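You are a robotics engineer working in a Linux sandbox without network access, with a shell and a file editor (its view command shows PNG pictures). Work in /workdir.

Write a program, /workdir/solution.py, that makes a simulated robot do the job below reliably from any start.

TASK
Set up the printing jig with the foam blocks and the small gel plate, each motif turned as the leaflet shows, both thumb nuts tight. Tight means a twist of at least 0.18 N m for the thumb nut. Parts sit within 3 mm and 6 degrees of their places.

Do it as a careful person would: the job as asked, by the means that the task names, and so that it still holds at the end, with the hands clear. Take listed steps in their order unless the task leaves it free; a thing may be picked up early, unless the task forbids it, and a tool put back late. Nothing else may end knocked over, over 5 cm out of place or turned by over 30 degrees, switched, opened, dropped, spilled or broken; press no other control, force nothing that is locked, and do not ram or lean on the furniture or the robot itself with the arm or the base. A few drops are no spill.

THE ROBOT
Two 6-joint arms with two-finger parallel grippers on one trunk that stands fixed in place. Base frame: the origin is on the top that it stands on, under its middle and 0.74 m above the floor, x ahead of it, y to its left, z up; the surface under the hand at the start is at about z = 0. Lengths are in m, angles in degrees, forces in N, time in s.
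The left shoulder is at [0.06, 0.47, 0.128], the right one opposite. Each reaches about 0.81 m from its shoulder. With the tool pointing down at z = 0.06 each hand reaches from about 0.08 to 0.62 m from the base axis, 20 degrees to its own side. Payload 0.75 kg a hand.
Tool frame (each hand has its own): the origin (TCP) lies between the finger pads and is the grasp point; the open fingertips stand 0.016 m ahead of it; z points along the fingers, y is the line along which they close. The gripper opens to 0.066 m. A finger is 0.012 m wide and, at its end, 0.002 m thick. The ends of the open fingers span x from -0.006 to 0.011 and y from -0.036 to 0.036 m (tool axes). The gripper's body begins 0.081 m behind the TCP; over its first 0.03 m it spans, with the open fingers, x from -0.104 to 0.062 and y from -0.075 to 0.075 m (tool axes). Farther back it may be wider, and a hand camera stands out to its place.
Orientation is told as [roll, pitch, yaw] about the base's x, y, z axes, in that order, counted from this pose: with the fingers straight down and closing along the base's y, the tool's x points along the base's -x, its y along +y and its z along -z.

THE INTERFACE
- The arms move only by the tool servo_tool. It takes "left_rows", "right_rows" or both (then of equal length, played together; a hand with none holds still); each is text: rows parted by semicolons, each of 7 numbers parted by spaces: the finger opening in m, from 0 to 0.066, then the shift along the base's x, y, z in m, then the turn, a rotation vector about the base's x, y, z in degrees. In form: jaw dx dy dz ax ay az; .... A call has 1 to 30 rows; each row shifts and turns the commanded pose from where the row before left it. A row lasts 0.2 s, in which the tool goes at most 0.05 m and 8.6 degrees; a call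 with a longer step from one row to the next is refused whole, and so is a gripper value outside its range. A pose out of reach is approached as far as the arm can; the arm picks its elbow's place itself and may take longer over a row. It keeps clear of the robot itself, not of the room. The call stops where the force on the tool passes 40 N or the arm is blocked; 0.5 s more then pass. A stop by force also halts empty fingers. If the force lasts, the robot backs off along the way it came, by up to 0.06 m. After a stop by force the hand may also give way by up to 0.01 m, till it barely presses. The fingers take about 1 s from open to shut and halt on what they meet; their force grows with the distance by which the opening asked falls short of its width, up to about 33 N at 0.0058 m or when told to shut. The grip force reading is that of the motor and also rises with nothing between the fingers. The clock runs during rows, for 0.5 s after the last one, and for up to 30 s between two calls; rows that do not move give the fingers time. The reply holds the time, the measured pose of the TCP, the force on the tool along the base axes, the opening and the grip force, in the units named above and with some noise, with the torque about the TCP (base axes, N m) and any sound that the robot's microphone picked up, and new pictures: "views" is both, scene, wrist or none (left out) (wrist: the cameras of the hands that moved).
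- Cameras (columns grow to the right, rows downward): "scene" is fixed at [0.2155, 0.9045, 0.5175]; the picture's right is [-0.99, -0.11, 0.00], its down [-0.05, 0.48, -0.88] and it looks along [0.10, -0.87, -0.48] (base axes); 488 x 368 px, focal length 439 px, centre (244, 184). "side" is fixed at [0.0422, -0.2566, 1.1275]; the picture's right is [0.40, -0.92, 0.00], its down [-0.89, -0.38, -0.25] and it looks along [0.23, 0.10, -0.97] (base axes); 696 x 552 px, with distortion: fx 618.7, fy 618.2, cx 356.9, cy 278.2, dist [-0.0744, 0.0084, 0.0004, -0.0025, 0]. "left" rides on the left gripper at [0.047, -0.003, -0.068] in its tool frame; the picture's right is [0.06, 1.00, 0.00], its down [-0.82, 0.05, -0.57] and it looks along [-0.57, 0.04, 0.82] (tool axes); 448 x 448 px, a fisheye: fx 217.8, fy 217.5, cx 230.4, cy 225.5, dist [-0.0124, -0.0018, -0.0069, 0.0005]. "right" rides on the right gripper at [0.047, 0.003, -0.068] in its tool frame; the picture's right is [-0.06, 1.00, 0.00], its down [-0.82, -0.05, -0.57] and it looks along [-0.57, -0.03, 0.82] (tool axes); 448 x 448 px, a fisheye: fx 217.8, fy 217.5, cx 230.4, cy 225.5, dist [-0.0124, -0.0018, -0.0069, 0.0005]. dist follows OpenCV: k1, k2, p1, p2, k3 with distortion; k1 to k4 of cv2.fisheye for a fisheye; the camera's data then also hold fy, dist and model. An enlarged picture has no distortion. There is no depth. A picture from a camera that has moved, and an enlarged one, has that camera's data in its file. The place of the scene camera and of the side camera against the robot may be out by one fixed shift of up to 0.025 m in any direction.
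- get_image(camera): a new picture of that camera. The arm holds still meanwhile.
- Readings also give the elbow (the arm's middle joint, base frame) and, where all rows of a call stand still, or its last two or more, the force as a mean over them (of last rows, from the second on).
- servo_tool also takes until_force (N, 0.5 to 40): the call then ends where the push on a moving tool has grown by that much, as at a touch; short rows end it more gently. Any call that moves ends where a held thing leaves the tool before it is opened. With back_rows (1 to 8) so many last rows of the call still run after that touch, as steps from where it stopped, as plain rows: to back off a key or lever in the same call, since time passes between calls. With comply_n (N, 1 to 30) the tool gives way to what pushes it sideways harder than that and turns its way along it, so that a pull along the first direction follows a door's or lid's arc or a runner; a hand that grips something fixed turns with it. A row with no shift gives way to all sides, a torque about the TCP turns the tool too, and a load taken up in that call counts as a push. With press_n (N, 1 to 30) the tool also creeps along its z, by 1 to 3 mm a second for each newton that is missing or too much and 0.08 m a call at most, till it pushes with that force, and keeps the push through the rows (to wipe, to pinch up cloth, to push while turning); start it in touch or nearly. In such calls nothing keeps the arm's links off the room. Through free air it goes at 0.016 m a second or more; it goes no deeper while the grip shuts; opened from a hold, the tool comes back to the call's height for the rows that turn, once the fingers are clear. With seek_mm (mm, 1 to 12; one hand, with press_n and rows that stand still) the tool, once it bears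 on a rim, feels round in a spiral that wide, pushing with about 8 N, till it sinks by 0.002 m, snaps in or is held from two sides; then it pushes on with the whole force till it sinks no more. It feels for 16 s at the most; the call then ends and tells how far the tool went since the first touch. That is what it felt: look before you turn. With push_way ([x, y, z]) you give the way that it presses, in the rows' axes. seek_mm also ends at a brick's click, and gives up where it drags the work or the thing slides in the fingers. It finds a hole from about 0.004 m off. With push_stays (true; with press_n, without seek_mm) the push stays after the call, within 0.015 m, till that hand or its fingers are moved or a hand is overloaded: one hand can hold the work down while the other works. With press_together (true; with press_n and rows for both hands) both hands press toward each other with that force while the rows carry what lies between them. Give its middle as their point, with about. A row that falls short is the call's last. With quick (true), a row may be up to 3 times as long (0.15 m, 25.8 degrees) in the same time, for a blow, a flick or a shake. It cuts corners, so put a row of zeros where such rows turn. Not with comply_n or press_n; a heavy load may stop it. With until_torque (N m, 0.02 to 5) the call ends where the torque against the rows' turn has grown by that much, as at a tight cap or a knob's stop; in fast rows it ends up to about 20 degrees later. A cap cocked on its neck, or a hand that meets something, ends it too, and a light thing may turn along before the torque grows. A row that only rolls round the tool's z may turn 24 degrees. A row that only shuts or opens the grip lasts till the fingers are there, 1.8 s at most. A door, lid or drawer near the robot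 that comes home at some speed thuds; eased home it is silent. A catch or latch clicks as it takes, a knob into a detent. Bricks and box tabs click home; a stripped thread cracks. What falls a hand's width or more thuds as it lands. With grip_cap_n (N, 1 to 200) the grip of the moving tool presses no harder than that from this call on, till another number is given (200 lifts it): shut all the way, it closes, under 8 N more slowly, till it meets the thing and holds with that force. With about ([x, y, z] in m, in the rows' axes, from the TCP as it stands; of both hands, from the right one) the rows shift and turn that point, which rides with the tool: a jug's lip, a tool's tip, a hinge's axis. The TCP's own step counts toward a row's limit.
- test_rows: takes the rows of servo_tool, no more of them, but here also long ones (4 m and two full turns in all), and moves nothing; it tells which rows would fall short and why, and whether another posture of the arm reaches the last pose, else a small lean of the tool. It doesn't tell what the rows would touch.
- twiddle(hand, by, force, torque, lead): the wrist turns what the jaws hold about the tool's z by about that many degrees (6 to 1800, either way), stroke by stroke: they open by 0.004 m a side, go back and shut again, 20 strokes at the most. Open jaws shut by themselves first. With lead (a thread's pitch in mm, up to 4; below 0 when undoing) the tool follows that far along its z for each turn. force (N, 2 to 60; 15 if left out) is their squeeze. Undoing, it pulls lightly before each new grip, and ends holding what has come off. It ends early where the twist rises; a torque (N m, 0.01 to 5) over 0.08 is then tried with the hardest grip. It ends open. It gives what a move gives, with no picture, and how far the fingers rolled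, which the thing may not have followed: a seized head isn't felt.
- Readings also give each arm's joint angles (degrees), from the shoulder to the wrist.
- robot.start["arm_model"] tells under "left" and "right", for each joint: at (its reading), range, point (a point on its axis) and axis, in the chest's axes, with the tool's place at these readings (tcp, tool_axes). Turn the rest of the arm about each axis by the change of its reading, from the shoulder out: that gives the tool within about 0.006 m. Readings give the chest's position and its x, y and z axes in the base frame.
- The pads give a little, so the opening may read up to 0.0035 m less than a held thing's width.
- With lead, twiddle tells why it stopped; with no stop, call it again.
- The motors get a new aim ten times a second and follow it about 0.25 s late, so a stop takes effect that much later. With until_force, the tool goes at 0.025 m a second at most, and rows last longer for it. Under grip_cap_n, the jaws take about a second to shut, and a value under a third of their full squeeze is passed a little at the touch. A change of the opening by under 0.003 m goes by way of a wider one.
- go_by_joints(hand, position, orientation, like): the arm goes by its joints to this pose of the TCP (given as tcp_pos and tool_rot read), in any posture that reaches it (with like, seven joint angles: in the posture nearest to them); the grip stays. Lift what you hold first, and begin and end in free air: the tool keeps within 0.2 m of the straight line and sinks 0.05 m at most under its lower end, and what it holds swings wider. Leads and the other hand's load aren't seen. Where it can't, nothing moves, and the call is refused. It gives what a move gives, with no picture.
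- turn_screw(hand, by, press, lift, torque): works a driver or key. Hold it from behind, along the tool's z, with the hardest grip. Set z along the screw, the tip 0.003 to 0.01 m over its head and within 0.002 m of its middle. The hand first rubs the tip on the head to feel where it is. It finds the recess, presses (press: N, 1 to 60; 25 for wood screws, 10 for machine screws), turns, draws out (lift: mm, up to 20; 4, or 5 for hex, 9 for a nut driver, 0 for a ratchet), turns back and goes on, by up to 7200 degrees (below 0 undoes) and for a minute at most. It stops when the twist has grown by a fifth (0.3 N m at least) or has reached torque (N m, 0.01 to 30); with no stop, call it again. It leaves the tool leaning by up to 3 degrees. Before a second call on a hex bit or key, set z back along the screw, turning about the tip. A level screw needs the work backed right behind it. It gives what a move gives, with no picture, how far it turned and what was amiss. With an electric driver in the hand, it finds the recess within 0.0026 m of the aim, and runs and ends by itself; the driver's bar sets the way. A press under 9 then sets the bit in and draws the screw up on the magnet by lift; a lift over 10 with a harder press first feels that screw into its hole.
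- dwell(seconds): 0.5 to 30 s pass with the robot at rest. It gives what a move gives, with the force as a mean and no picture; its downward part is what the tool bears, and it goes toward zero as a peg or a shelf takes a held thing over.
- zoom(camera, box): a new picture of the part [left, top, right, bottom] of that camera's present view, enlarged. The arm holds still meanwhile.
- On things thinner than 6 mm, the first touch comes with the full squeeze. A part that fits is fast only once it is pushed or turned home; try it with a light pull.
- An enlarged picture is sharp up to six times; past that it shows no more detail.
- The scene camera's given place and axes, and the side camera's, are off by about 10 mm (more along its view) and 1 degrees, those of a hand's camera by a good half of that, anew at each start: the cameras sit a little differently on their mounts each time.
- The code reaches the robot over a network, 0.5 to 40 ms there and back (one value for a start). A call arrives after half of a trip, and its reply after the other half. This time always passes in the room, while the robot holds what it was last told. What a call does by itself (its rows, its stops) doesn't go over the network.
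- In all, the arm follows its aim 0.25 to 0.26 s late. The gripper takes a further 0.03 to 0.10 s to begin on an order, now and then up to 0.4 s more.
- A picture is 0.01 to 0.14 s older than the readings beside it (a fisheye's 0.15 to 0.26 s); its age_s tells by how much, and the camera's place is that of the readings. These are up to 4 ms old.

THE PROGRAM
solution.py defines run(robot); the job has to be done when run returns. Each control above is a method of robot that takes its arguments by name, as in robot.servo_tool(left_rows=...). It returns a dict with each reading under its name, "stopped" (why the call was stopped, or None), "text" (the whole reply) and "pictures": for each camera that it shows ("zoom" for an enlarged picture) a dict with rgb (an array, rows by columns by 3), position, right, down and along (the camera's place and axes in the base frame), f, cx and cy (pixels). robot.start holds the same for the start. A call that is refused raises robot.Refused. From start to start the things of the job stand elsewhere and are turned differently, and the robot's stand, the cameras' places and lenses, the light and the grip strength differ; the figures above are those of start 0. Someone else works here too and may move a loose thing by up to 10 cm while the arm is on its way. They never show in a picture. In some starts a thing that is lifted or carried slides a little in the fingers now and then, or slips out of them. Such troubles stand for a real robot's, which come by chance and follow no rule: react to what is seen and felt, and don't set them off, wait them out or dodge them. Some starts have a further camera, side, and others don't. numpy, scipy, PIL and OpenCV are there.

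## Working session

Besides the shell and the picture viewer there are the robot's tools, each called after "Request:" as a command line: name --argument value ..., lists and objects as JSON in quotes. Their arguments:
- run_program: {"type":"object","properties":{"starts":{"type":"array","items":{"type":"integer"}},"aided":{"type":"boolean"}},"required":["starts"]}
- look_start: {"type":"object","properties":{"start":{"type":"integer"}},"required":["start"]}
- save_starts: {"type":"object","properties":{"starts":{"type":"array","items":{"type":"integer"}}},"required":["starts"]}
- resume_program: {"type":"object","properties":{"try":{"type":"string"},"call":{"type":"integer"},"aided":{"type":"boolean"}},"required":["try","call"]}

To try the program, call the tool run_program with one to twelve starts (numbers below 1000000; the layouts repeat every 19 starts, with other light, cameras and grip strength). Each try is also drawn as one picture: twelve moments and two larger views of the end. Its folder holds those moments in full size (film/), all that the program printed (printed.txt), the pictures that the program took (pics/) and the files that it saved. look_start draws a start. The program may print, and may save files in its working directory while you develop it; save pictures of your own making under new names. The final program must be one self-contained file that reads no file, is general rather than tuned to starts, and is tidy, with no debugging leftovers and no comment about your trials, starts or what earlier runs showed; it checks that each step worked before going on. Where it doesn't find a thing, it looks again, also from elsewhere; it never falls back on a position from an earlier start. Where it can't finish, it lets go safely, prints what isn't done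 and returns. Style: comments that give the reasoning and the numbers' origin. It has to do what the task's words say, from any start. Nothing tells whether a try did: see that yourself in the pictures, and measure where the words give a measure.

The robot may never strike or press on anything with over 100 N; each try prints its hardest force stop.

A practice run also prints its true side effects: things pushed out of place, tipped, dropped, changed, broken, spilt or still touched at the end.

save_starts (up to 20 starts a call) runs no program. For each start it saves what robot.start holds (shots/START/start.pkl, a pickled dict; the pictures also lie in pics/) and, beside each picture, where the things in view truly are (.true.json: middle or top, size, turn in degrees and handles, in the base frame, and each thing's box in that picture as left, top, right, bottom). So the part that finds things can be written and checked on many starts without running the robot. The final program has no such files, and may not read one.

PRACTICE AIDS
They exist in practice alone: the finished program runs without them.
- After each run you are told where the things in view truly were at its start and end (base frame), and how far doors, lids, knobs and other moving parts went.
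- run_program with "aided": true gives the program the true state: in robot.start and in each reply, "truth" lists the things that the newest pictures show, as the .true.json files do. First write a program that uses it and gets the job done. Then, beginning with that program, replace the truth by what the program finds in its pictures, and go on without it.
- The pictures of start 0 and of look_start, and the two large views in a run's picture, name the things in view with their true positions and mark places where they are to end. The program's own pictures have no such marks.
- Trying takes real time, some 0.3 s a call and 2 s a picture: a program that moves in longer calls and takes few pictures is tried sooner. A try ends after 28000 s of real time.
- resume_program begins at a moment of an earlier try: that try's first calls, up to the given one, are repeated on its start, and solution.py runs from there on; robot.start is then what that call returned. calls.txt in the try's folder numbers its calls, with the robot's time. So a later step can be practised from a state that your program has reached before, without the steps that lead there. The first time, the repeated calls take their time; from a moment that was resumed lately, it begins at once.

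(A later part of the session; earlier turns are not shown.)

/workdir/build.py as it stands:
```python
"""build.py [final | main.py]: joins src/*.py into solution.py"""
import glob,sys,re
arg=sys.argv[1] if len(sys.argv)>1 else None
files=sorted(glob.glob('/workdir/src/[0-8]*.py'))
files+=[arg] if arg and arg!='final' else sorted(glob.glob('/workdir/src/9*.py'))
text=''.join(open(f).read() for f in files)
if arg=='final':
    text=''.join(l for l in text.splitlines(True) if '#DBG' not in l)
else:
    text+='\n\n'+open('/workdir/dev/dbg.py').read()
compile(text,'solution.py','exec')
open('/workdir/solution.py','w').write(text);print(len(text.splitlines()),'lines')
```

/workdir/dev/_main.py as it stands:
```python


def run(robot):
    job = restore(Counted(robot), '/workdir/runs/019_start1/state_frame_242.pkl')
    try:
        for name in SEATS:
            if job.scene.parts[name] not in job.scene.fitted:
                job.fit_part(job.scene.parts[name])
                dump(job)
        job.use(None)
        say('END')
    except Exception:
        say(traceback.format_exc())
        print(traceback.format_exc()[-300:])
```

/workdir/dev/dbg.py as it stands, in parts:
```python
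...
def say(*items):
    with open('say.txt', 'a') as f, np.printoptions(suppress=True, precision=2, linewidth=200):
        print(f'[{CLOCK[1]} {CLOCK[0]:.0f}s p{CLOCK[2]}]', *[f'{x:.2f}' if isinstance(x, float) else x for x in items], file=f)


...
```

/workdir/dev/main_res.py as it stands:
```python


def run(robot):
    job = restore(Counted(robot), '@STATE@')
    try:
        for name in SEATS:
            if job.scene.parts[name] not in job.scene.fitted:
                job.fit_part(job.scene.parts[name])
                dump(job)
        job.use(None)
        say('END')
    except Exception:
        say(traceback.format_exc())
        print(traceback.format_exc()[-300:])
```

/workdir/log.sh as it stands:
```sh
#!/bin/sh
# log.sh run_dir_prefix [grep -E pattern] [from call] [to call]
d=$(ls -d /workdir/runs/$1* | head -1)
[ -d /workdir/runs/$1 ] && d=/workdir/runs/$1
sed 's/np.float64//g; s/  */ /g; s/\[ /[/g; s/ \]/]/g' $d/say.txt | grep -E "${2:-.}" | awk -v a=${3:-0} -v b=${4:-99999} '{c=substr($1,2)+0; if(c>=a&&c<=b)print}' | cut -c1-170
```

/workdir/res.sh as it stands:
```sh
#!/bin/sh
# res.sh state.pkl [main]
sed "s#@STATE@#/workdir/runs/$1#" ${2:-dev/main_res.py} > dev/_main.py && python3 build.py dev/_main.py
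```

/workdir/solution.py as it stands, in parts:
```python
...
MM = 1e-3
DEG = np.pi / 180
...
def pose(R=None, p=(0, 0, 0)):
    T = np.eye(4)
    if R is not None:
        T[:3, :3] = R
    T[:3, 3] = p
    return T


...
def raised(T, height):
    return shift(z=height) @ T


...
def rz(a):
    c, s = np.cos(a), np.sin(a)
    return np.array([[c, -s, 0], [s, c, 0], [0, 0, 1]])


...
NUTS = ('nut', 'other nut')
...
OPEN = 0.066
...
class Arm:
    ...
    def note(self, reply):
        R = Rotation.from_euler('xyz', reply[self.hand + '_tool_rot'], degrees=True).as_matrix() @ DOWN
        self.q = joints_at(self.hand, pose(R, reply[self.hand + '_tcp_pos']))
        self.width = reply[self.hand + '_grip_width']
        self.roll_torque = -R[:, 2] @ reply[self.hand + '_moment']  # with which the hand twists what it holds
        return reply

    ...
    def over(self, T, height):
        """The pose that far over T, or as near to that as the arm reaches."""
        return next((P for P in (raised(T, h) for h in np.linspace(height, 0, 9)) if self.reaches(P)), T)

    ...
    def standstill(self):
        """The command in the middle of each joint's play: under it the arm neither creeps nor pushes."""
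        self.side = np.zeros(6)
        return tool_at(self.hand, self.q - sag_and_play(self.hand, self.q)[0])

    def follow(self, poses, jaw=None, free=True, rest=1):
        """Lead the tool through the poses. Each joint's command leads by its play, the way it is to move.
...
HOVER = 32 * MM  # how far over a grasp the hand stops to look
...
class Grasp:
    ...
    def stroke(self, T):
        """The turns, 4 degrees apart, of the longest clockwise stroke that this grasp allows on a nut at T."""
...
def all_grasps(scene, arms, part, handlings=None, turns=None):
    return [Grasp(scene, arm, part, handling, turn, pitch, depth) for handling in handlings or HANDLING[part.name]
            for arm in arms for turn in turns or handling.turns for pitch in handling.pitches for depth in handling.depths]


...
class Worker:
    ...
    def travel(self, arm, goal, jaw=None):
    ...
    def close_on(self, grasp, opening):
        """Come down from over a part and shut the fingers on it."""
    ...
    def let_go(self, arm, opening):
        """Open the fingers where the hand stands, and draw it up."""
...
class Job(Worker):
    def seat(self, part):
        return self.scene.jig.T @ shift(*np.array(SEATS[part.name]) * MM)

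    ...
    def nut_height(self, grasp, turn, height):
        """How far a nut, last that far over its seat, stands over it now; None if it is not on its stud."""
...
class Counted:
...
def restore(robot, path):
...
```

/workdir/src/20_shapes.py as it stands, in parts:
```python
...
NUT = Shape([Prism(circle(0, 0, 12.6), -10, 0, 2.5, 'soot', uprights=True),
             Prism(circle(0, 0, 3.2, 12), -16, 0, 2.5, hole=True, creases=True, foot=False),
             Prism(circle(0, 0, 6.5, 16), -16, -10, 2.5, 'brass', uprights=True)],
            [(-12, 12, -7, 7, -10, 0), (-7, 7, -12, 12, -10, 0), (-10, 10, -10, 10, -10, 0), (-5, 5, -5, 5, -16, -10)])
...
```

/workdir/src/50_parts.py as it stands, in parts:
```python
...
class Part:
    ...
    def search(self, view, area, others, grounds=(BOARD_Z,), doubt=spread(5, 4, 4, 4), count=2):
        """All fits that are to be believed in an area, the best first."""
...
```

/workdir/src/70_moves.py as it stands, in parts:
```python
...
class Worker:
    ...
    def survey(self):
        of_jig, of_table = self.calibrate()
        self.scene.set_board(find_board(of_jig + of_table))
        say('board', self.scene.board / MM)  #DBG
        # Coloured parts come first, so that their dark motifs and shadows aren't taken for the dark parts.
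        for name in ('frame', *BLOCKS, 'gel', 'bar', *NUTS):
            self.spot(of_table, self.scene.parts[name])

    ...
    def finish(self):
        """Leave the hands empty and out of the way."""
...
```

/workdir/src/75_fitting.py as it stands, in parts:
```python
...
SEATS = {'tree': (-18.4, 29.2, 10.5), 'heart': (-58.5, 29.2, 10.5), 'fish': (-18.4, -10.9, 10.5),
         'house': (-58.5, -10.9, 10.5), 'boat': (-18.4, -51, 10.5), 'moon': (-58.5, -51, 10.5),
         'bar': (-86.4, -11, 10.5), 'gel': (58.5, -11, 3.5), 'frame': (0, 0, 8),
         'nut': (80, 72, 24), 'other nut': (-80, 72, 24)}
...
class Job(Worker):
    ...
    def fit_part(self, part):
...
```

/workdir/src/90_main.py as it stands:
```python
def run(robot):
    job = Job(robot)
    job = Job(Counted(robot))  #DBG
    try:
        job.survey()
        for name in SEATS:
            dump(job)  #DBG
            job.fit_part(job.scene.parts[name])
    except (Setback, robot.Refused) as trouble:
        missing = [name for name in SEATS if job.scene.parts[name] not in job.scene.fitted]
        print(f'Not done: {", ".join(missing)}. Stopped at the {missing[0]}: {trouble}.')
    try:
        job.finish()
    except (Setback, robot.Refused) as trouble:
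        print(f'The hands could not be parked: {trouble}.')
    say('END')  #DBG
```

```bash
cd /workdir && cat dev/main_nut2.py; cat > dev/tw.py <<'E'
import glob,re,numpy as np
for d in sorted(glob.glob('runs/03[3-4]_*')):
    L=open(d+'/say.txt').read().splitlines()
    cur=[];res=[]
    for i,l in enumerate(L):
        if '  turn ' in l:
            m=re.search(r'turn (\d+) M (\S+) net (\S+) q5 (\S+)',l); cur.append((int(m[1]),float(m[2]),float(m[3]),float(m[4])))
        elif ' grip ' in l: cur=[]
        elif ' NUT ' in l and cur and cur[-1][2]>0.2:
            res.append(' '.join(f'{a}:{n:.2f}' for a,M,n,q in cur[-6:])+f' (q5 {cur[-1][3]:.0f} base {cur[-1][1]-cur[-1][2]:.2f})'); cur=[]
    for r in res: print(d[5:],r)
E
python3 dev/tw.py
```

```text
def run(robot):
    job = restore(Counted(robot), '@STATE@')
    try:
        arm = job.arms[1]
        arm.note(robot.start)
        arm.lost_track()
        arm.jaw = 0.036
        part = job.scene.parts['nut']
        seat = job.seat(part)
        part.T = raised(seat, 6 * MM)
        view = arm.look()
        job.find_jig(view)
        seat = job.seat(part)
        f = part.refine(view, raised(seat, 6 * MM), spread(3, 1, 2, 3), [], 6)
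        say('nut at', (inv(seat) @ f.T)[:3, 3] / MM, tilt_of(f.T) / DEG, f.share)
        G = pose(DOWN, (0, 0, 0.008))
        turn = pose(rz(joints_at(arm.hand, seat @ G)[5] - arm.offsets[5] + 165 * DEG))

        def at(z, a):
            return seat @ waypoint(0, 0, z) @ turn @ pose(rz(-a * DEG)) @ G

        def tell(*a):
            say(*a, '->', (inv(seat) @ arm.tool @ inv(G))[:3, 3] / MM, 'q5', arm.q[5] / DEG, 'lag', (joints_at(arm.hand, arm.command)[5] - arm.q[5]) / DEG, 'M %.3f' % arm.roll_torque, 'w', arm.width / MM)

        def truth():
            t = job.robot.get_image(camera='right').get('truth', [])
            say('truth', [(x['centre'], x['yaw'], x['tilt']) for x in t if 'nut' in x['name']])
        job.travel(arm, at(35, 0), 0.036)
        angles = np.arange(0, 329, 8.2)
        for stroke in range(9):
            z = 6 - 0.9 * stroke
            arm.go(at(z, 0), pace=8 * MM)
            arm.grip(0, grip_cap_n=18)
            tell('shut')
            for chunk in np.array_split(angles, 4):
                arm.follow([at(z - 1 - a / 360, a) for a in chunk], free=False)
                tell('  turn')
                if arm.roll_torque > 0.25:
                    return truth()
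            if stroke < 2:
                arm.follow([at(z + 7, angles[-1])], free=False, rest=2)
                tell('pull')
                arm.follow([at(z - 2, angles[-1])], free=False, rest=2)
            truth()
            arm.grip(0.034)
            arm.follow([at(z - 0.9, a) for a in angles[::-1]])
    except Exception:
        say(traceback.format_exc())
033_start57 168:0.00 192:0.10 220:0.36 224:0.42 (q5 59 base 0.11)
033_start57 216:0.12 220:0.09 224:0.15 228:0.21 232:0.22 236:0.32 (q5 72 base 0.11)
033_start58 224:0.14 228:0.17 232:0.16 236:0.14 240:0.25 244:0.35 (q5 80 base 0.10)
033_start58 48:0.25 52:0.30 (q5 -113 base 0.10)
033_start59 144:0.19 148:0.26 152:0.27 (q5 -16 base 0.09)
033_start59 120:0.20 124:0.22 128:0.31 (q5 -36 base 0.09)
033_start60 24:0.17 28:0.27 32:0.27 (q5 -40 base -0.01)
033_start60 168:0.01 312:0.14 316:0.20 320:0.25 324:0.29 (q5 156 base 0.09)
033_start61 292:0.08 296:0.13 300:0.21 304:0.21 308:0.25 312:0.30 (q5 142 base 0.10)
033_start61 24:0.18 28:0.18 32:0.23 36:0.29 40:0.35 (q5 -130 base 0.10)
033_start62 168:0.01 216:0.10 220:0.08 248:0.36 252:0.40 (q5 85 base 0.09)
033_start62 48:0.33 52:0.42 (q5 -41 base 0.08)
033_start63 48:0.14 52:0.18 56:0.18 60:0.21 64:0.32 (q5 -102 base 0.12)
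033_start63 24:0.18 28:0.27 32:0.33 (q5 -52 base 0.10)
033_start64 168:0.02 216:0.11 220:0.18 224:0.22 228:0.24 232:0.31 (q5 64 base 0.10)
033_start64 216:0.08 220:0.09 224:0.16 228:0.22 232:0.29 236:0.37 (q5 69 base 0.12)
033_start69 168:-0.04 216:0.17 220:0.31 224:0.31 (q5 51 base 0.12)
033_start69 168:-0.02 312:0.23 316:0.30 (q5 153 base 0.11)
033_start70 96:0.13 100:0.19 104:0.25 108:0.26 112:0.36 (q5 -55 base 0.12)
033_start70 168:0.04 240:0.26 244:0.29 (q5 77 base 0.12)
033_start74 168:-0.00 216:0.12 220:0.17 224:0.25 228:0.29 (q5 61 base 0.10)
033_start74 168:0.05 216:0.16 220:0.19 224:0.23 228:0.34 (q5 60 base 0.12)
033_start75 168:-0.03 240:0.31 244:0.28 (q5 77 base 0.12)
033_start75 96:0.24 100:0.31 (q5 29 base 0.01)
034_start65 220:0.11 224:0.14 228:0.20 232:0.19 236:0.23 240:0.34 (q5 72 base 0.11)
034_start65 72:0.07 244:0.20 248:0.23 252:0.30 (q5 92 base 0.11)
034_start66 172:0.10 176:0.14 180:0.14 184:0.24 188:0.27 192:0.34 (q5 26 base 0.11)
034_start66 48:0.08 148:0.23 152:0.29 (q5 -15 base 0.11)
034_start67 24:0.25 28:0.34 (q5 -140 base 0.09)
034_start67 120:0.21 124:0.28 128:0.25 (q5 50 base 0.07)
034_start68 168:-0.00 288:0.32 292:0.39 (q5 125 base 0.11)
034_start68 24:0.16 28:0.24 32:0.28 (q5 -134 base 0.11)
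034_start71 72:0.28 76:0.33 (q5 -4 base 0.01)
034_start71 24:0.31 28:0.35 (q5 -136 base 0.09)
034_start72 96:0.17 100:0.32 104:0.32 (q5 -62 base 0.10)
034_start72 24:0.32 28:0.31 (q5 -137 base 0.12)
034_start73 24:0.11 52:0.38 56:0.42 (q5 -106 base 0.11)
034_start73 24:0.19 28:0.25 32:0.29 (q5 -56 base 0.07)
034_start76 168:-0.04 216:0.24 220:0.27 224:0.36 (q5 58 base 0.11)
034_start76 220:0.07 224:0.15 228:0.18 232:0.21 236:0.21 240:0.34 (q5 75 base 0.11)
034_start77 48:0.12 52:0.21 56:0.29 60:0.33 (q5 -104 base 0.09)
034_start77 48:0.25 52:0.37 (q5 -114 base 0.11)
034_start78 24:0.12 28:0.12 32:0.23 36:0.29 40:0.38 (q5 -127 base 0.10)
034_start78 168:0.01 216:0.13 220:0.08 224:0.22 228:0.26 232:0.27 (q5 69 base 0.10)
034_start79 72:0.24 76:0.37 (q5 21 base 0.00)
034_start79 168:0.03 216:0.11 220:0.17 248:0.47 252:0.55 (q5 84 base 0.10)
034_start80 200:0.11 204:0.13 208:0.23 212:0.24 216:0.25 220:0.33 (q5 50 base 0.11)
034_start80 168:-0.08 240:0.24 244:0.38 (q5 85 base 0.10)
```

```bash
cd /workdir && ls runs/034_start67 runs/034_start78 | grep state_10; tail -1 runs/034_start67/calls.txt;  tail -1 runs/034_start78/calls.txt; cat > dev/main_tight.py <<'E'


def run(robot):
    job = restore(Counted(robot), '@STATE@')
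    try:
        job.busy = []
        for arm in job.arms:
            arm.note(robot.start)
            arm.command, arm.unsure, arm.jaw = arm.standstill(), True, OPEN
        for name in NUTS:
            part = job.scene.parts[name]
            part.T = job.seat(part)
        for name in NUTS:
            part = job.scene.parts[name]
            strokes = [(g, g.stroke(raised(job.seat(part), 4 * MM))) for g in all_grasps(job.scene, job.arms, part, turns=(0,))]
            grasp, turns = max(strokes, key=lambda s: len(s[1]) - 0.15 * s[0].cost)
            arm = grasp.arm
            turns = turns[len(turns) // 2:]
            job.nut_height(grasp, turns[0], 0)
            part.T = job.seat(part) @ turns[0]

            def truth():
                t = job.robot.get_image(camera=arm.hand).get('truth', [])
                return [(x['name'], x['centre'], x['yaw']) for x in t if 'nut' in x['name'] or 'jig' in x['name']]
            job.travel(arm, arm.over(part.T @ grasp.G, HOVER), OPEN)
            say(name, grasp.label, truth())
            job.close_on(grasp, grasp.width + 12 * MM)
            say('shut', arm.roll_torque, truth())
            for k in range(1, 12):
                arm.follow([raised(job.seat(part) @ turns[0] @ pose(rz(-k * 1.5 * DEG)), -3 * MM) @ grasp.G], free=False, rest=0)
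                say('turn', k * 1.5, 'q5 %.1f M %.3f' % (arm.q[5] / DEG, arm.roll_torque), truth())
            job.let_go(arm, grasp.width + 12 * MM)
    except Exception:
        say(traceback.format_exc())
E
cp solution.py dev/solution_034.py; ./res.sh 034_start67/$(ls runs/034_start67 | grep state_10) dev/main_tight.py
```

```text
state_10_451.pkl
state_10_431.pkl
758 1316.2 s servo_tool
600 1087.5 s servo_tool
1987 lines
```

Request:
resume_program --try "034_start67" --call 758 --aided true

```text
start 67: the program ran to its end; ended at 1370 s after 21 calls; force stops 0; side effects: none; picture: runs/035_start67/film.png
truly, at the start (base frame, m): printing jig middle [0.364, -0.048, 0.025], turned -90.0 degrees; pink heart block middle [0.381, 0.379, 0.017], turned 114.0 degrees; green tree block middle [0.31, 0.191, 0.017], turned -148.0 degrees; yellow house block middle [0.208, -0.007, 0.017], turned 146.0 degrees; blue fish block middle [0.484, 0.325, 0.017], turned 27.0 degrees; purple moon block middle [0.294, 0.392, 0.017], turned 15.0 degrees; orange boat block middle [0.512, 0.202, 0.017], turned 163.0 degrees; black lock bar middle [0.236, 0.27, 0.016], turned -153.0 degrees; small gel plate middle [0.383, 0.29, 0.017], turned -87.0 degrees; red paper frame middle [0.34, -0.527, 0.018], turned -18.0 degrees; thumb nut middle [0.222, -0.366, 0.014], turned 89.0 degrees; thumb nut middle [0.235, -0.295, 0.014], turned 40.0 degrees; white work board middle [0.473, -0.048, 0.007], turned -90.0 degrees; leaflet middle [0.622, -0.048, 0.139], turned -90.0 degrees
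truly, at the end (base frame, m): printing jig middle [0.369, -0.05, 0.025], turned -92.0 degrees; pink heart block middle [0.399, 0.007, 0.029], turned -92.0 degrees; green tree block middle [0.399, -0.033, 0.029], turned -92.0 degrees; yellow house block middle [0.359, 0.008, 0.029], turned -92.0 degrees; blue fish block middle [0.36, -0.032, 0.029], turned -92.0 degrees; purple moon block middle [0.32, 0.009, 0.029], turned -92.0 degrees; orange boat block middle [0.32, -0.031, 0.029], turned -92.0 degrees; black lock bar middle [0.36, 0.036, 0.028], turned 89.0 degrees; small gel plate middle [0.357, -0.108, 0.029], turned 88.0 degrees; red paper frame middle [0.41, -0.104, 0.055], turned -79.0 degrees; thumb nut middle [0.22, -0.368, 0.014], turned 89.0 degrees; thumb nut middle [0.235, -0.295, 0.014], turned 40.0 degrees; folded teal t-shirt middle [0.292, 0.686, 0.03], turned -89.0 degrees; folded teal t-shirt middle [0.298, 0.692, 0.01], turned -91.0 degrees; white work board middle [0.473, -0.048, 0.007], turned -90.0 degrees; pink t-shirt middle [0.509, 0.702, 0.033]
```

```bash
cd /workdir && python3 - <<'E'
s=open('dev/main_tight.py').read()
a=s.index("    job = restore"); b=s.index("        for name in NUTS:\n            part = job.scene.parts[name]\n            strokes")
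s=s[:a]+"""    job = Job(Counted(robot))
    try:
        job.survey()
        for name in SEATS:
            job.fit_part(job.scene.parts[name])
"""+s[b:]
s=s.replace("            job.let_go(arm, grasp.width + 12 * MM)\n","            job.let_go(arm, grasp.width + 12 * MM)\n        job.finish()\n")
open('dev/main_tight.py','w').write(s)
E
python3 - <<'E'
exec(open('/workdir/dev/ed.py').read())
import os; os.chdir('/workdir')
print(open('dev/ed.py').read())
E
python3 build.py dev/main_tight.py
```

```text
def sub(f,a,b):
    f='/workdir/src/'+f; t=open(f).read(); assert t.count(a)==1,(f,a,t.count(a)); open(f,'w').write(t.replace(a,b))
def between(f,a,b,new):
    f='/workdir/src/'+f; t=open(f).read(); assert t.count(a)==1,(f,a,t.count(a)); i=t.index(a); j=t.index(b,i); open(f,'w').write(t[:i]+new+t[j:])

1984 lines
```

Request:
run_program --starts '[78,67,71]' --aided true

```text
start 78: the program ran to its end; ended at 1090 s after 641 calls; force stops 0; side effects: none; picture: runs/036_start78/film.png
truly, at the start (base frame, m): printing jig middle [0.346, -0.046, 0.025], turned -175.0 degrees; pink heart block middle [0.239, 0.282, 0.017], turned 115.0 degrees; green tree block middle [0.389, 0.333, 0.017], turned -148.0 degrees; yellow house block middle [0.511, 0.365, 0.017], turned 170.0 degrees; blue fish block middle [0.286, 0.167, 0.017], turned 151.0 degrees; purple moon block middle [0.319, 0.327, 0.017], turned -40.0 degrees; orange boat block middle [0.2, 0.171, 0.017], turned -106.0 degrees; black lock bar middle [0.41, 0.4, 0.016], turned -73.0 degrees; small gel plate middle [0.329, 0.48, 0.015], turned -86.0 degrees; red paper frame middle [0.318, -0.271, 0.023], turned 6.0 degrees; thumb nut middle [0.243, -0.415, 0.014], turned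 119.0 degrees; thumb nut middle [0.512, -0.509, 0.008], turned 131.0 degrees; white work board middle [0.473, 0.002, 0.007], turned -90.0 degrees; leaflet middle [0.622, 0.002, 0.139], turned -90.0 degrees
truly, at the end (base frame, m): printing jig middle [0.346, -0.047, 0.025], turned -176.0 degrees; pink heart block middle [0.405, -0.072, 0.029], turned -176.0 degrees; green tree block middle [0.366, -0.075, 0.029], turned -176.0 degrees; yellow house block middle [0.403, -0.032, 0.029], turned -176.0 degrees; blue fish block middle [0.363, -0.036, 0.029], turned -176.0 degrees; purple moon block middle [0.4, 0.008, 0.029], turned -176.0 degrees; orange boat block middle [0.36, 0.005, 0.029], turned -176.0 degrees; black lock bar middle [0.432, -0.031, 0.028], turned -176.0 degrees; small gel plate middle [0.286, -0.04, 0.029], turned -176.0 degrees; red paper frame middle [0.346, -0.047, 0.041], turned -176.0 degrees; thumb nut middle [0.271, -0.125, 0.044], turned 85.0 degrees; thumb nut middle [0.431, -0.113, 0.044], turned -147.0 degrees; folded teal t-shirt middle [0.292, 0.736, 0.03], turned -89.0 degrees; pink t-shirt middle [0.509, 0.752, 0.033]

start 67: the program ran to its end; ended at 1267 s after 767 calls; force stops 0; side effects: none; picture: runs/036_start67/film.png
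truly, at the start (base frame, m): printing jig middle [0.364, -0.048, 0.025], turned -90.0 degrees; pink heart block middle [0.381, 0.379, 0.017], turned 114.0 degrees; green tree block middle [0.31, 0.191, 0.017], turned -148.0 degrees; yellow house block middle [0.208, -0.007, 0.017], turned 146.0 degrees; blue fish block middle [0.484, 0.325, 0.017], turned 27.0 degrees; purple moon block middle [0.294, 0.392, 0.017], turned 15.0 degrees; orange boat block middle [0.512, 0.202, 0.017], turned 163.0 degrees; black lock bar middle [0.236, 0.27, 0.016], turned -153.0 degrees; small gel plate middle [0.383, 0.29, 0.017], turned -87.0 degrees; red paper frame middle [0.34, -0.527, 0.018], turned -18.0 degrees; thumb nut middle [0.222, -0.366, 0.014], turned 89.0 degrees; thumb nut middle [0.235, -0.295, 0.014], turned 40.0 degrees; white work board middle [0.473, -0.048, 0.007], turned -90.0 degrees; leaflet middle [0.622, -0.048, 0.139], turned -90.0 degrees
truly, at the end (base frame, m): printing jig middle [0.365, -0.05, 0.025], turned -91.0 degrees; pink heart block middle [0.396, 0.007, 0.029], turned -91.0 degrees; green tree block middle [0.395, -0.033, 0.029], turned -91.0 degrees; yellow house block middle [0.356, 0.008, 0.029], turned -91.0 degrees; blue fish block middle [0.355, -0.032, 0.029], turned -91.0 degrees; purple moon block middle [0.316, 0.008, 0.029], turned -91.0 degrees; orange boat block middle [0.315, -0.031, 0.029], turned -91.0 degrees; black lock bar middle [0.356, 0.036, 0.028], turned 89.0 degrees; small gel plate middle [0.353, -0.108, 0.029], turned 89.0 degrees; red paper frame middle [0.365, -0.051, 0.041], turned -91.0 degrees; thumb nut middle [0.438, 0.028, 0.044], turned -71.0 degrees; thumb nut middle [0.435, -0.132, 0.044],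 turned -144.0 degrees; folded teal t-shirt middle [0.292, 0.686, 0.03], turned -89.0 degrees; pink t-shirt middle [0.509, 0.702, 0.033]

start 71: the program ran to its end; ended at 711 s after 302 calls; force stops 0; side effects: none; picture: runs/036_start71/film.png
truly, at the start (base frame, m): printing jig middle [0.388, -0.001, 0.025], turned -71.0 degrees; pink heart block middle [0.42, 0.404, 0.017], turned 125.0 degrees; green tree block middle [0.219, 0.095, 0.017], turned 56.0 degrees; yellow house block middle [0.226, -0.023, 0.017], turned 85.0 degrees; blue fish block middle [0.362, 0.314, 0.017], turned -24.0 degrees; purple moon block middle [0.235, 0.308, 0.017], turned -103.0 degrees; orange boat block middle [0.225, 0.23, 0.017], turned 119.0 degrees; black lock bar middle [0.298, 0.349, 0.016], turned 177.0 degrees; small gel plate middle [0.385, 0.509, 0.014], turned 41.0 degrees; red paper frame middle [0.384, -0.26, 0.027], turned -90.0 degrees; thumb nut middle [0.557, -0.244, 0.014], turned 60.0 degrees; thumb nut middle [0.255, -0.41, 0.014], turned 11.0 degrees; white work board middle [0.473, 0.002, 0.007], turned -90.0 degrees; leaflet middle [0.622, 0.002, 0.139], turned -90.0 degrees
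truly, at the end (base frame, m): printing jig middle [0.389, -0.002, 0.025], turned -71.0 degrees; pink heart block middle [0.398, 0.063, 0.029], turned -71.0 degrees; green tree block middle [0.411, 0.025, 0.029], turned -71.0 degrees; yellow house block middle [0.361, 0.05, 0.029], turned -71.0 degrees; blue fish block middle [0.373, 0.012, 0.029], turned -71.0 degrees; purple moon block middle [0.322, 0.037, 0.029], turned -71.0 degrees; orange boat block middle [0.336, -0.001, 0.029], turned -71.0 degrees; black lock bar middle [0.351, 0.076, 0.028], turned 109.0 degrees; small gel plate middle [0.398, -0.06, 0.029], turned -71.0 degrees; red paper frame middle [0.39, -0.001, 0.041], turned -71.0 degrees; thumb nut middle [0.557, -0.244, 0.014], turned 60.0 degrees; thumb nut middle [0.513, -0.043, 0.018], turned -42.0 degrees; leaflet middle [0.623, 0.002, 0.139], turned -90.0 degrees; white work board middle [0.473, 0.002, 0.007], turned -90.0 degrees; folded teal t-shirt middle [0.292, 0.736, 0.03], turned -89.0 degrees; folded teal t-shirt middle [0.298, 0.742, 0.01], turned -91.0 degrees
```

```bash
cd /workdir && for s in 78 67; do grep -A16 -E "\] (other )?nut \('" runs/036_start$s/say.txt | cut -c1-260; done; echo; tail -60 runs/036_start71/say.txt | cut -c1-220
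```

```text
[580 1052s p72] nut ('right', 0, 0, 8) [('printing jig', [0.346, -0.047, 0.025], -176.0), ('thumb nut', [0.271, -0.125, 0.044], 92.0), ('thumb nut', [0.431, -0.113, 0.044], -132.0)]
[583 1056s p72] grip [-0.23 -0.86 -0.12] width 23.80
[584 1056s p73] shut -0.05 [('printing jig', [0.346, -0.047, 0.025], -176.0), ('thumb nut', [0.271, -0.125, 0.044], 92.0), ('thumb nut', [0.431, -0.113, 0.044], -132.0)]
[586 1057s p74] turn 1.50 q5 -0.6 M 0.035 [('printing jig', [0.346, -0.047, 0.025], -176.0), ('thumb nut', [0.271, -0.125, 0.044], 92.0), ('thumb nut', [0.431, -0.113, 0.044], -132.0)]
[588 1057s p75] turn 3.00 q5 1.1 M 0.196 [('printing jig', [0.346, -0.047, 0.025], -176.0), ('thumb nut', [0.271, -0.125, 0.044], 92.0), ('thumb nut', [0.431, -0.113, 0.044], -132.0)]
[590 1058s p76] turn 4.50 q5 2.6 M 0.179 [('printing jig', [0.346, -0.047, 0.025], -176.0), ('thumb nut', [0.271, -0.125, 0.044], 92.0), ('thumb nut', [0.431, -0.113, 0.044], -132.0)]
[592 1059s p77] turn 6.00 q5 3.5 M 0.307 [('printing jig', [0.346, -0.047, 0.025], -176.0), ('thumb nut', [0.271, -0.125, 0.044], 92.0), ('thumb nut', [0.431, -0.113, 0.044], -132.0)]
[594 1060s p78] turn 7.50 q5 5.2 M 0.393 [('printing jig', [0.346, -0.047, 0.025], -176.0), ('thumb nut', [0.271, -0.125, 0.044], 92.0), ('thumb nut', [0.431, -0.113, 0.044], -132.0)]
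[596 1060s p79] turn 9.00 q5 6.5 M 0.451 [('printing jig', [0.346, -0.047, 0.025], -176.0), ('thumb nut', [0.271, -0.125, 0.044], 91.0), ('thumb nut', [0.431, -0.113, 0.044], -132.0)]
[598 1061s p80] turn 10.50 q5 7.8 M 0.462 [('printing jig', [0.346, -0.047, 0.025], -176.0), ('thumb nut', [0.271, -0.125, 0.044], 90.0), ('thumb nut', [0.431, -0.113, 0.044], -132.0)]
[600 1062s p81] turn 12.00 q5 9.5 M 0.475 [('printing jig', [0.346, -0.047, 0.025], -176.0), ('thumb nut', [0.271, -0.125, 0.044], 88.0), ('thumb nut', [0.431, -0.113, 0.044], -132.0)]
[602 1063s p82] turn 13.50 q5 10.7 M 0.578 [('printing jig', [0.346, -0.047, 0.025], -176.0), ('thumb nut', [0.271, -0.125, 0.044], 87.0), ('thumb nut', [0.431, -0.113, 0.044], -132.0)]
[604 1063s p83] turn 15.00 q5 12.1 M 0.551 [('printing jig', [0.346, -0.047, 0.025], -176.0), ('thumb nut', [0.271, -0.125, 0.044], 86.0), ('thumb nut', [0.431, -0.113, 0.044], -132.0)]
[606 1064s p84] turn 16.50 q5 13.5 M 0.532 [('printing jig', [0.346, -0.047, 0.025], -176.0), ('thumb nut', [0.271, -0.125, 0.044], 85.0), ('thumb nut', [0.431, -0.113, 0.044], -132.0)]
[610 1070s p85] NUT 44 0.72 [-0.29  0.03 -0.32] [ 0.04 -0.07] expected 0.00
[612 1072s p86] other nut ('right', 0, 0, 8) [('printing jig', [0.346, -0.047, 0.025], -176.0), ('thumb nut', [0.271, -0.125, 0.044], 85.0), ('thumb nut', [0.431, -0.113, 0.044], -132.0)]
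[615 1076s p86] grip [ 0.94 -0.81  1.73] width 23.80
[616 1076s p87] shut 0.14 [('printing jig', [0.346, -0.047, 0.025], -176.0), ('thumb nut', [0.271, -0.125, 0.044], 85.0), ('thumb nut', [0.431, -0.113, 0.044], -132.0)]
[618 1077s p88] turn 1.50 q5 2.3 M 0.328 [('printing jig', [0.346, -0.047, 0.025], -176.0), ('thumb nut', [0.271, -0.125, 0.044], 85.0), ('thumb nut', [0.431, -0.113, 0.044], -133.0)]
[620 1077s p89] turn 3.00 q5 3.6 M 0.344 [('printing jig', [0.346, -0.047, 0.025], -176.0), ('thumb nut', [0.271, -0.125, 0.044], 85.0), ('thumb nut', [0.431, -0.113, 0.044], -134.0)]
[622 1078s p90] turn 4.50 q5 5.3 M 0.356 [('printing jig', [0.346, -0.047, 0.025], -176.0), ('thumb nut', [0.271, -0.125, 0.044], 85.0), ('thumb nut', [0.431, -0.113, 0.044], -136.0)]
[624 1079s p91] turn 6.00 q5 6.8 M 0.427 [('printing jig', [0.346, -0.047, 0.025], -176.0), ('thumb nut', [0.271, -0.125, 0.044], 85.0), ('thumb nut', [0.431, -0.113, 0.044], -137.0)]
[626 1080s p92] turn 7.50 q5 8.2 M 0.395 [('printing jig', [0.346, -0.047, 0.025], -176.0), ('thumb nut', [0.271, -0.125, 0.044], 85.0), ('thumb nut', [0.431, -0.113, 0.044], -138.0)]
[628 1080s p93] turn 9.00 q5 9.7 M 0.419 [('printing jig', [0.346, -0.047, 0.025], -176.0), ('thumb nut', [0.271, -0.125, 0.044], 85.0), ('thumb nut', [0.431, -0.113, 0.044], -140.0)]
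[630 1081s p94] turn 10.50 q5 11.2 M 0.470 [('printing jig', [0.346, -0.047, 0.025], -176.0), ('thumb nut', [0.271, -0.125, 0.044], 85.0), ('thumb nut', [0.431, -0.113, 0.044], -141.0)]
[632 1082s p95] turn 12.00 q5 12.6 M 0.486 [('printing jig', [0.346, -0.047, 0.025], -176.0), ('thumb nut', [0.271, -0.125, 0.044], 85.0), ('thumb nut', [0.431, -0.113, 0.044], -143.0)]
[634 1082s p96] turn 13.50 q5 13.8 M 0.500 [('printing jig', [0.346, -0.047, 0.025], -176.0), ('thumb nut', [0.271, -0.125, 0.044], 85.0), ('thumb nut', [0.431, -0.113, 0.044], -144.0)]
[636 1083s p97] turn 15.00 q5 15.7 M 0.523 [('printing jig', [0.346, -0.047, 0.025], -176.0), ('thumb nut', [0.271, -0.125, 0.044], 85.0), ('thumb nut', [0.431, -0.113, 0.044], -146.0)]
[638 1084s p98] turn 16.50 q5 16.8 M 0.555 [('printing jig', [0.346, -0.047, 0.025], -176.0), ('thumb nut', [0.271, -0.125, 0.044], 85.0), ('thumb nut', [0.431, -0.113, 0.044], -147.0)]
[705 1221s p92] nut ('right', 0, 0, 8) [('printing jig', [0.365, -0.05, 0.025], -91.0), ('thumb nut', [0.438, 0.028, 0.044], -70.0), ('thumb nut', [0.435, -0.132, 0.044], -133.0)]
[708 1225s p92] grip [-0.51 -0.08 -0.95] width 23.80
[709 1225s p93] shut -0.04 [('printing jig', [0.365, -0.05, 0.025], -91.0), ('thumb nut', [0.438, 0.028, 0.044], -70.0), ('thumb nut', [0.435, -0.132, 0.044], -133.0)]
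[711 1226s p94] turn 1.50 q5 -1.5 M 0.332 [('printing jig', [0.365, -0.05, 0.025], -91.0), ('thumb nut', [0.438, 0.028, 0.044], -70.0), ('thumb nut', [0.435, -0.132, 0.044], -134.0)]
[713 1227s p95] turn 3.00 q5 0.1 M 0.354 [('printing jig', [0.365, -0.05, 0.025], -91.0), ('thumb nut', [0.438, 0.028, 0.044], -70.0), ('thumb nut', [0.435, -0.132, 0.044], -136.0)]
[715 1228s p96] turn 4.50 q5 1.6 M 0.367 [('printing jig', [0.365, -0.05, 0.025], -91.0), ('thumb nut', [0.438, 0.028, 0.044], -70.0), ('thumb nut', [0.435, -0.132, 0.044], -137.0)]
[717 1228s p97] turn 6.00 q5 3.0 M 0.389 [('printing jig', [0.365, -0.05, 0.025], -91.0), ('thumb nut', [0.438, 0.028, 0.044], -70.0), ('thumb nut', [0.435, -0.132, 0.044], -138.0)]
[719 1229s p98] turn 7.50 q5 4.4 M 0.397 [('printing jig', [0.365, -0.05, 0.025], -91.0), ('thumb nut', [0.438, 0.028, 0.044], -70.0), ('thumb nut', [0.435, -0.132, 0.044], -139.0)]
[721 1230s p99] turn 9.00 q5 5.5 M 0.444 [('printing jig', [0.365, -0.05, 0.025], -91.0), ('thumb nut', [0.438, 0.028, 0.044], -70.0), ('thumb nut', [0.435, -0.132, 0.044], -140.0)]
[723 1231s p100] turn 10.50 q5 7.3 M 0.458 [('printing jig', [0.365, -0.05, 0.025], -91.0), ('thumb nut', [0.438, 0.028, 0.044], -70.0), ('thumb nut', [0.435, -0.132, 0.044], -142.0)]
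[725 1232s p101] turn 12.00 q5 8.6 M 0.395 [('printing jig', [0.365, -0.05, 0.025], -91.0), ('thumb nut', [0.438, 0.028, 0.044], -70.0), ('thumb nut', [0.435, -0.132, 0.044], -143.0)]
[727 1232s p102] turn 13.50 q5 10.2 M 0.477 [('printing jig', [0.365, -0.05, 0.025], -91.0), ('thumb nut', [0.438, 0.028, 0.044], -70.0), ('thumb nut', [0.435, -0.132, 0.044], -143.0)]
[729 1233s p103] turn 15.00 q5 11.4 M 0.420 [('printing jig', [0.365, -0.05, 0.025], -91.0), ('thumb nut', [0.438, 0.028, 0.044], -70.0), ('thumb nut', [0.435, -0.132, 0.044], -143.0)]
[731 1234s p104] turn 16.50 q5 13.0 M 0.396 [('printing jig', [0.365, -0.05, 0.025], -91.0), ('thumb nut', [0.438, 0.028, 0.044], -70.0), ('thumb nut', [0.435, -0.132, 0.044], -143.0)]
[736 1245s p105] NUT 44 0.76 [-0.39  0.05 -1.52] [-0.03  0.24] expected 0.00
[738 1247s p106] other nut ('left', 0, -10, 8) [('printing jig', [0.365, -0.05, 0.025], -91.0), ('thumb nut', [0.438, 0.028, 0.044], -70.0), ('thumb nut', [0.435, -0.132, 0.044], -144.0)]
[741 1251s p106] grip [0.79 0.92 0.59] width 24.60
[742 1251s p107] shut -0.02 [('printing jig', [0.365, -0.05, 0.025], -91.0), ('thumb nut', [0.438, 0.028, 0.044], -70.0), ('thumb nut', [0.435, -0.132, 0.044], -144.0)]
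[744 1252s p108] turn 1.50 q5 1.3 M 0.280 [('printing jig', [0.365, -0.05, 0.025], -91.0), ('thumb nut', [0.438, 0.028, 0.044], -71.0), ('thumb nut', [0.435, -0.132, 0.044], -144.0)]
[746 1253s p109] turn 3.00 q5 3.3 M 0.212 [('printing jig', [0.365, -0.05, 0.025], -91.0), ('thumb nut', [0.438, 0.028, 0.044], -71.0), ('thumb nut', [0.435, -0.132, 0.044], -144.0)]
[748 1253s p110] turn 4.50 q5 4.7 M 0.258 [('printing jig', [0.365, -0.05, 0.025], -91.0), ('thumb nut', [0.438, 0.028, 0.044], -71.0), ('thumb nut', [0.435, -0.132, 0.044], -144.0)]
[750 1254s p111] turn 6.00 q5 6.4 M 0.177 [('printing jig', [0.365, -0.05, 0.025], -91.0), ('thumb nut', [0.438, 0.028, 0.044], -71.0), ('thumb nut', [0.435, -0.132, 0.044], -144.0)]
[752 1255s p112] turn 7.50 q5 8.0 M 0.133 [('printing jig', [0.365, -0.05, 0.025], -91.0), ('thumb nut', [0.438, 0.028, 0.044], -71.0), ('thumb nut', [0.435, -0.132, 0.044], -144.0)]
[754 1256s p113] turn 9.00 q5 9.9 M 0.188 [('printing jig', [0.365, -0.05, 0.025], -91.0), ('thumb nut', [0.438, 0.028, 0.044], -71.0), ('thumb nut', [0.435, -0.132, 0.044], -144.0)]
[756 1257s p114] turn 10.50 q5 11.3 M 0.169 [('printing jig', [0.365, -0.05, 0.025], -91.0), ('thumb nut', [0.438, 0.028, 0.044], -71.0), ('thumb nut', [0.435, -0.132, 0.044], -144.0)]
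[758 1257s p115] turn 12.00 q5 13.2 M 0.137 [('printing jig', [0.365, -0.05, 0.025], -91.0), ('thumb nut', [0.438, 0.028, 0.044], -71.0), ('thumb nut', [0.435, -0.132, 0.044], -144.0)]
[760 1258s p116] turn 13.50 q5 15.0 M 0.144 [('printing jig', [0.365, -0.05, 0.025], -91.0), ('thumb nut', [0.438, 0.028, 0.044], -71.0), ('thumb nut', [0.435, -0.132, 0.044], -144.0)]
[762 1259s p117] turn 15.00 q5 16.2 M 0.175 [('printing jig', [0.365, -0.05, 0.025], -91.0), ('thumb nut', [0.438, 0.028, 0.044], -71.0), ('thumb nut', [0.435, -0.132, 0.044], -144.0)]
[764 1260s p118] turn 16.50 q5 18.1 M 0.098 [('printing jig', [0.365, -0.05, 0.025], -91.0), ('thumb nut', [0.438, 0.028, 0.044], -71.0), ('thumb nut', [0.435, -0.132, 0.044], -144.0)]

[226 455s p55] grip [ 0.11  1.6  -1.52] width 23.60
[228 460s p56] hold nut 32 0.77 [-0.82 -0.29  0.04] [-1.24  0.42 -3.3 ] tip in part [ 0.64  0.63 -3.1 ] w 23.60
[228 460s p56] stud 0 0.00 [0. 0. 0.]
[230 462s p57] hold nut 32 0.79 [-0.51  0.12  0.03] [-0.41  0.65 -0.98] tip in part [ 1.06 -0.   -2.12] w 23.60
[230 462s p57] stud 1 0.63 [ 0.   -0.07 -0.  ]
[232 464s p58] hold nut 32 0.81 [-0.28  0.03  0.04] [-0.09  0.19 -0.28] tip in part [ 1.15 -0.18 -1.84] w 23.60
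[232 464s p58] stud 6 0.72 [ 0.07 -1.53  0.  ]
[233 465s p58]   settle [-1.41  0.44  0.43]
[234 466s p58]   settle [-1.25 -0.17 -1.67]
[235 467s p58]   settle [ 0.99 -0.83  1.82]
[243 476s p58] ON STUD -0.70 0 [-2.1  -1.01 12.38] [-1.26 -0.99  4.34] [-2.85  0.21  4.99]
[244 478s p58] pull 4.44 w 23.60
[247 482s p58] screw ('right', 0, -20, 8) 152
[251 492s p60] spot nut 1 (array([ 533.6 , -226.13,   35.67]), -122, 96, np.float64(0.72))
[251 492s p60] NUT 46 0.06 [182.35  -6.68 -17.19] [ 60.06 -74.98] expected 5.50
[251 492s p60] plan righting ('right', np.float64(435.1513674890702), 70, 4) 96.27 -30 [ 297.5  -260.     22.91]
[253 500s p61]   doubt nut 52 0.38
[255 504s p62] spot nut 0 []
[257 509s p63] spot nut 0 []
[260 517s p64] spot nut 1 (array([508.62, -57.55,  26.2 ]), 0, 46, np.float64(0.71))
[262 522s p65] spot nut 2 (array([506.33, -43.27,  22.06]), 0, 0, np.float64(0.75))
[262 522s p65] SETBACK no grasp brings the nut to its place
[264 529s p66] spot nut 0 []
[266 537s p67] spot nut 2 (array([505.83, -40.02,  17.94]), -121, 41, np.float64(0.79))
[266 537s p67] SETBACK no grasp stands the nut up
[268 545s p68] spot nut 0 []
[270 553s p69] spot nut 2 (array([502.79, -42.19,  22.04]), 0, 175, np.float64(0.76))
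[270 553s p69] SETBACK no grasp stands the nut up
[272 563s p70] spot nut 0 []
[274 572s p71] spot nut 2 (array([502.43, -42.67,  22.33]), 0, 174, np.float64(0.77))
[274 572s p71] SETBACK no grasp stands the nut up
[276 582s p72] spot nut 0 []
[278 591s p73] spot nut 1 (array([508.23, -42.13,   7.58]), 0, 173, np.float64(0.75))
[278 591s p73] SETBACK no grasp stands the nut up
[280 604s p74] spot nut 0 []
[282 615s p75] spot nut 3 (array([502.83, -42.9 ,  22.32]), 0, 173, np.float64(0.78))
[282 615s p75] SETBACK no grasp stands the nut up
[284 627s p76] spot nut 0 []
[286 637s p77] spot nut 1 (array([508.37, -42.14,   7.55]), 0, 173, np.float64(0.74))
[286 637s p77] SETBACK no grasp stands the nut up
[288 647s p78] spot nut 0 []
[290 657s p79] spot nut 2 (array([502.69, -42.87,  22.37]), 0, 174, np.float64(0.78))
[290 657s p79] SETBACK no grasp stands the nut up
[292 668s p80] spot nut 0 []
[294 677s p81] spot nut 2 (array([502.64, -42.72,  21.83]), 0, 174, np.float64(0.79))
[294 677s p81] SETBACK no grasp stands the nut up
[296 686s p82] spot nut 0 []
[298 694s p83] spot nut 2 (array([502.22, -42.83,  22.26]), 0, 174, np.float64(0.79))
[298 694s p83] SETBACK no grasp stands the nut up
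[300 703s p84] spot nut 0 []
[302 711s p85] spot nut 1 (array([537.54, -56.47,  54.13]), 179, 91, np.float64(0.65))
[302 711s p85] SETBACK no grasp stands the nut up
[302 711s p85] Traceback (most recent call last):
  File "solution.py", line 1890, in run
    job.fit_part(job.scene.parts[name])
    ~~~~~~~~~~~~^^^^^^^^^^^^^^^^^^^^^^^
  File "solution.py", line 1863, in fit_part
    raise Setback(reason)
<run_path>.Setback: no grasp stands the nut up
```

View /workdir/runs/036_start71/film.png

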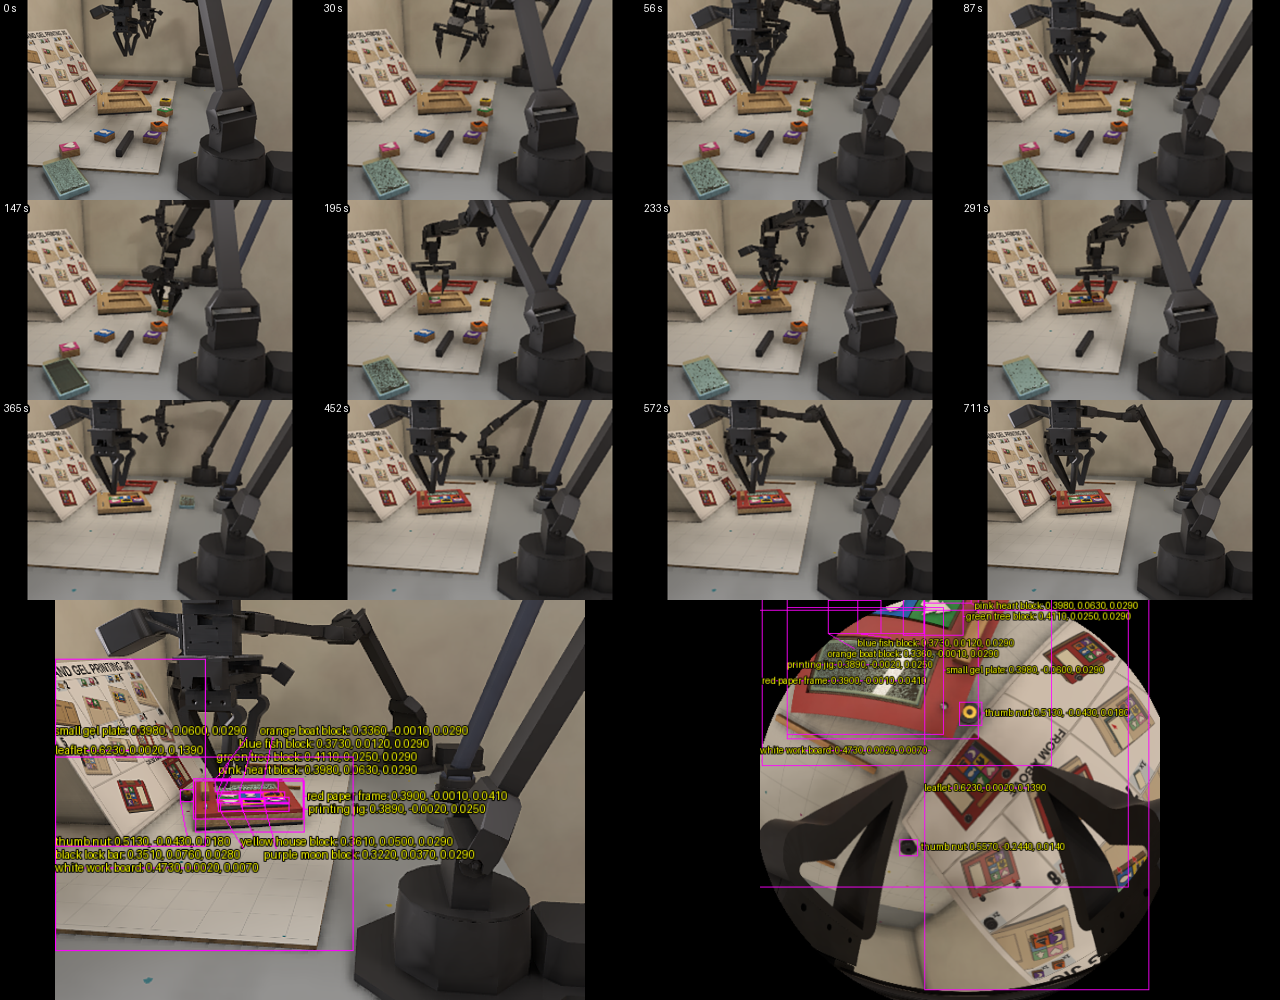

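```bash
cd /workdir && ./log.sh 036_start71 '.' 205 228 | cut -c1-200; cat dev/show.py; for d in runs/03[1-6]_*; do grep -h ' pull ' $d/say.txt 2>/dev/null | awk '{printf "%s ", $5}'; done | tr ' ' '\n' | sort -n | tr '\n' ' '; echo; grep -h 'hold .*nut' runs/03[3-6]_*/say.txt | sed 's/.*tip in part \[//; s/\].*//' | awk '{printf "%.0f\n",$3}' | sort -n | uniq -c
```

```text
[205 418s p51] grip [0.06 0.32 -0.69] width 13.00
[207 422s p52] hold frame 160 0.79 [0.29 0.08 -0.] [-1.43 -0.97 0.38] tip in part [-7.06 71. 7.] w 13.00
[209 424s p53] hold frame 160 0.80 [0. 0.01 -0.04] [-0.01 0.01 0.01] tip in part [-7.11 70.99 6.99] w 13.00
[211 428s p53] settle [1.7 -0.85 0.47]
[212 428s p53] settle [-0.48 0.26 -2.37]
[213 429s p53] settle [-1.41 0.25 -0.28]
[217 440s p53] HANG 0 0 [-1.42 0.92 22.1 0.2 1.36 0.41] [-1.97 0.56 12.77 0.11 1.88 0.29] [-2.24 -0.27 13.37 0.21 1.28 0.41] [-2.27 -0.39 6.91 -0.25 0.26 0.45] 7.59
[218 442s p53] hung [-3.49 0.56 -0.04 0.15 0.79 0.64]
[221 444s p54] PLACED frame [-1.29 1. 0.85] [0.2 0.08 0.01]
[221 444s p54] plan nut ('right', 120, -10, 8) 59.50 True
[223 450s p55] doubt nut 44 0.84
[223 450s p55] seen nut [0.84 0.48 0.01] [1.13 1.65 -2.72] tilt 0.00 z 20.26 0.04
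[226 455s p55] grip [0.11 1.6 -1.52] width 23.60
[228 460s p56] hold nut 32 0.77 [-0.82 -0.29 0.04] [-1.24 0.42 -3.3] tip in part [0.64 0.63 -3.1] w 23.60
[228 460s p56] stud 0 0.00 [0. 0. 0.]
"""show.py run call,call,... [scale] : logged pictures with their fits"""
exec(open('/workdir/dev/lib.py').read())
run=sys.argv[1]; want=[int(c) for c in sys.argv[2].split(',')]; sc=float(sys.argv[3]) if len(sys.argv)>3 else 1.2
V=overlays(run); ims=[]
for c in want:
    v=min(V,key=lambda v:abs(v.call-c)); im=drawn(v,3)
    if len(sys.argv)>4:
        l,t,r,b=[3*int(x) for x in sys.argv[4].split(',')]; im=im[t:b,l:r]
    im=cv2.resize(im,None,fx=sc/3,fy=sc/3,interpolation=cv2.INTER_AREA)
    cv2.putText(im,str(v.call),(2,14),0,0.5,(0,255,255)); ims.append(im)
    print(v.call,[(n,se,round(sh,2)) for n,T,se,sh in v.fits])
n=max(1,min(len(ims),1600//ims[0].shape[1]))
while len(ims)%n: ims.append(ims[0]*0)
cv2.imwrite('/workdir/dev/s.png',np.vstack([np.hstack(ims[i:i+n]) for i in range(0,len(ims),n)]))
-0.04 0.02 0.04 0.08 0.10 0.11 0.11 0.14 0.15 0.15 0.19 0.20 0.20 0.20 0.21 0.22 0.22 0.23 0.24 0.24 0.24 0.25 0.25 0.26 0.26 0.28 0.28 0.29 0.30 0.30 0.30 0.31 0.32 0.32 0.33 0.33 0.36 0.38 0.42 0.42 0.42 0.44 0.44 0.44 0.45 0.48 0.49 0.49 0.52 0.53 0.60 0.60 0.60 0.63 0.65 0.68 0.68 0.83 0.99 1.04 1.12 1.20 1.46 1.54 1.61 1.64 2.08 2.49 2.54 2.79 4.24 4.44 5.20 5.21 5.71 5.93 6.33 6.61 6.82 6.90 6.98 7.21 7.22 7.23 7.52 7.55 7.71 7.81 7.83 7.89 8.01 8.36 8.52 8.81 
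      1 -9
     30 -8
     43 -7
     31 -6
     12 -5
      4 -4
      1 -3
      2 -2
```

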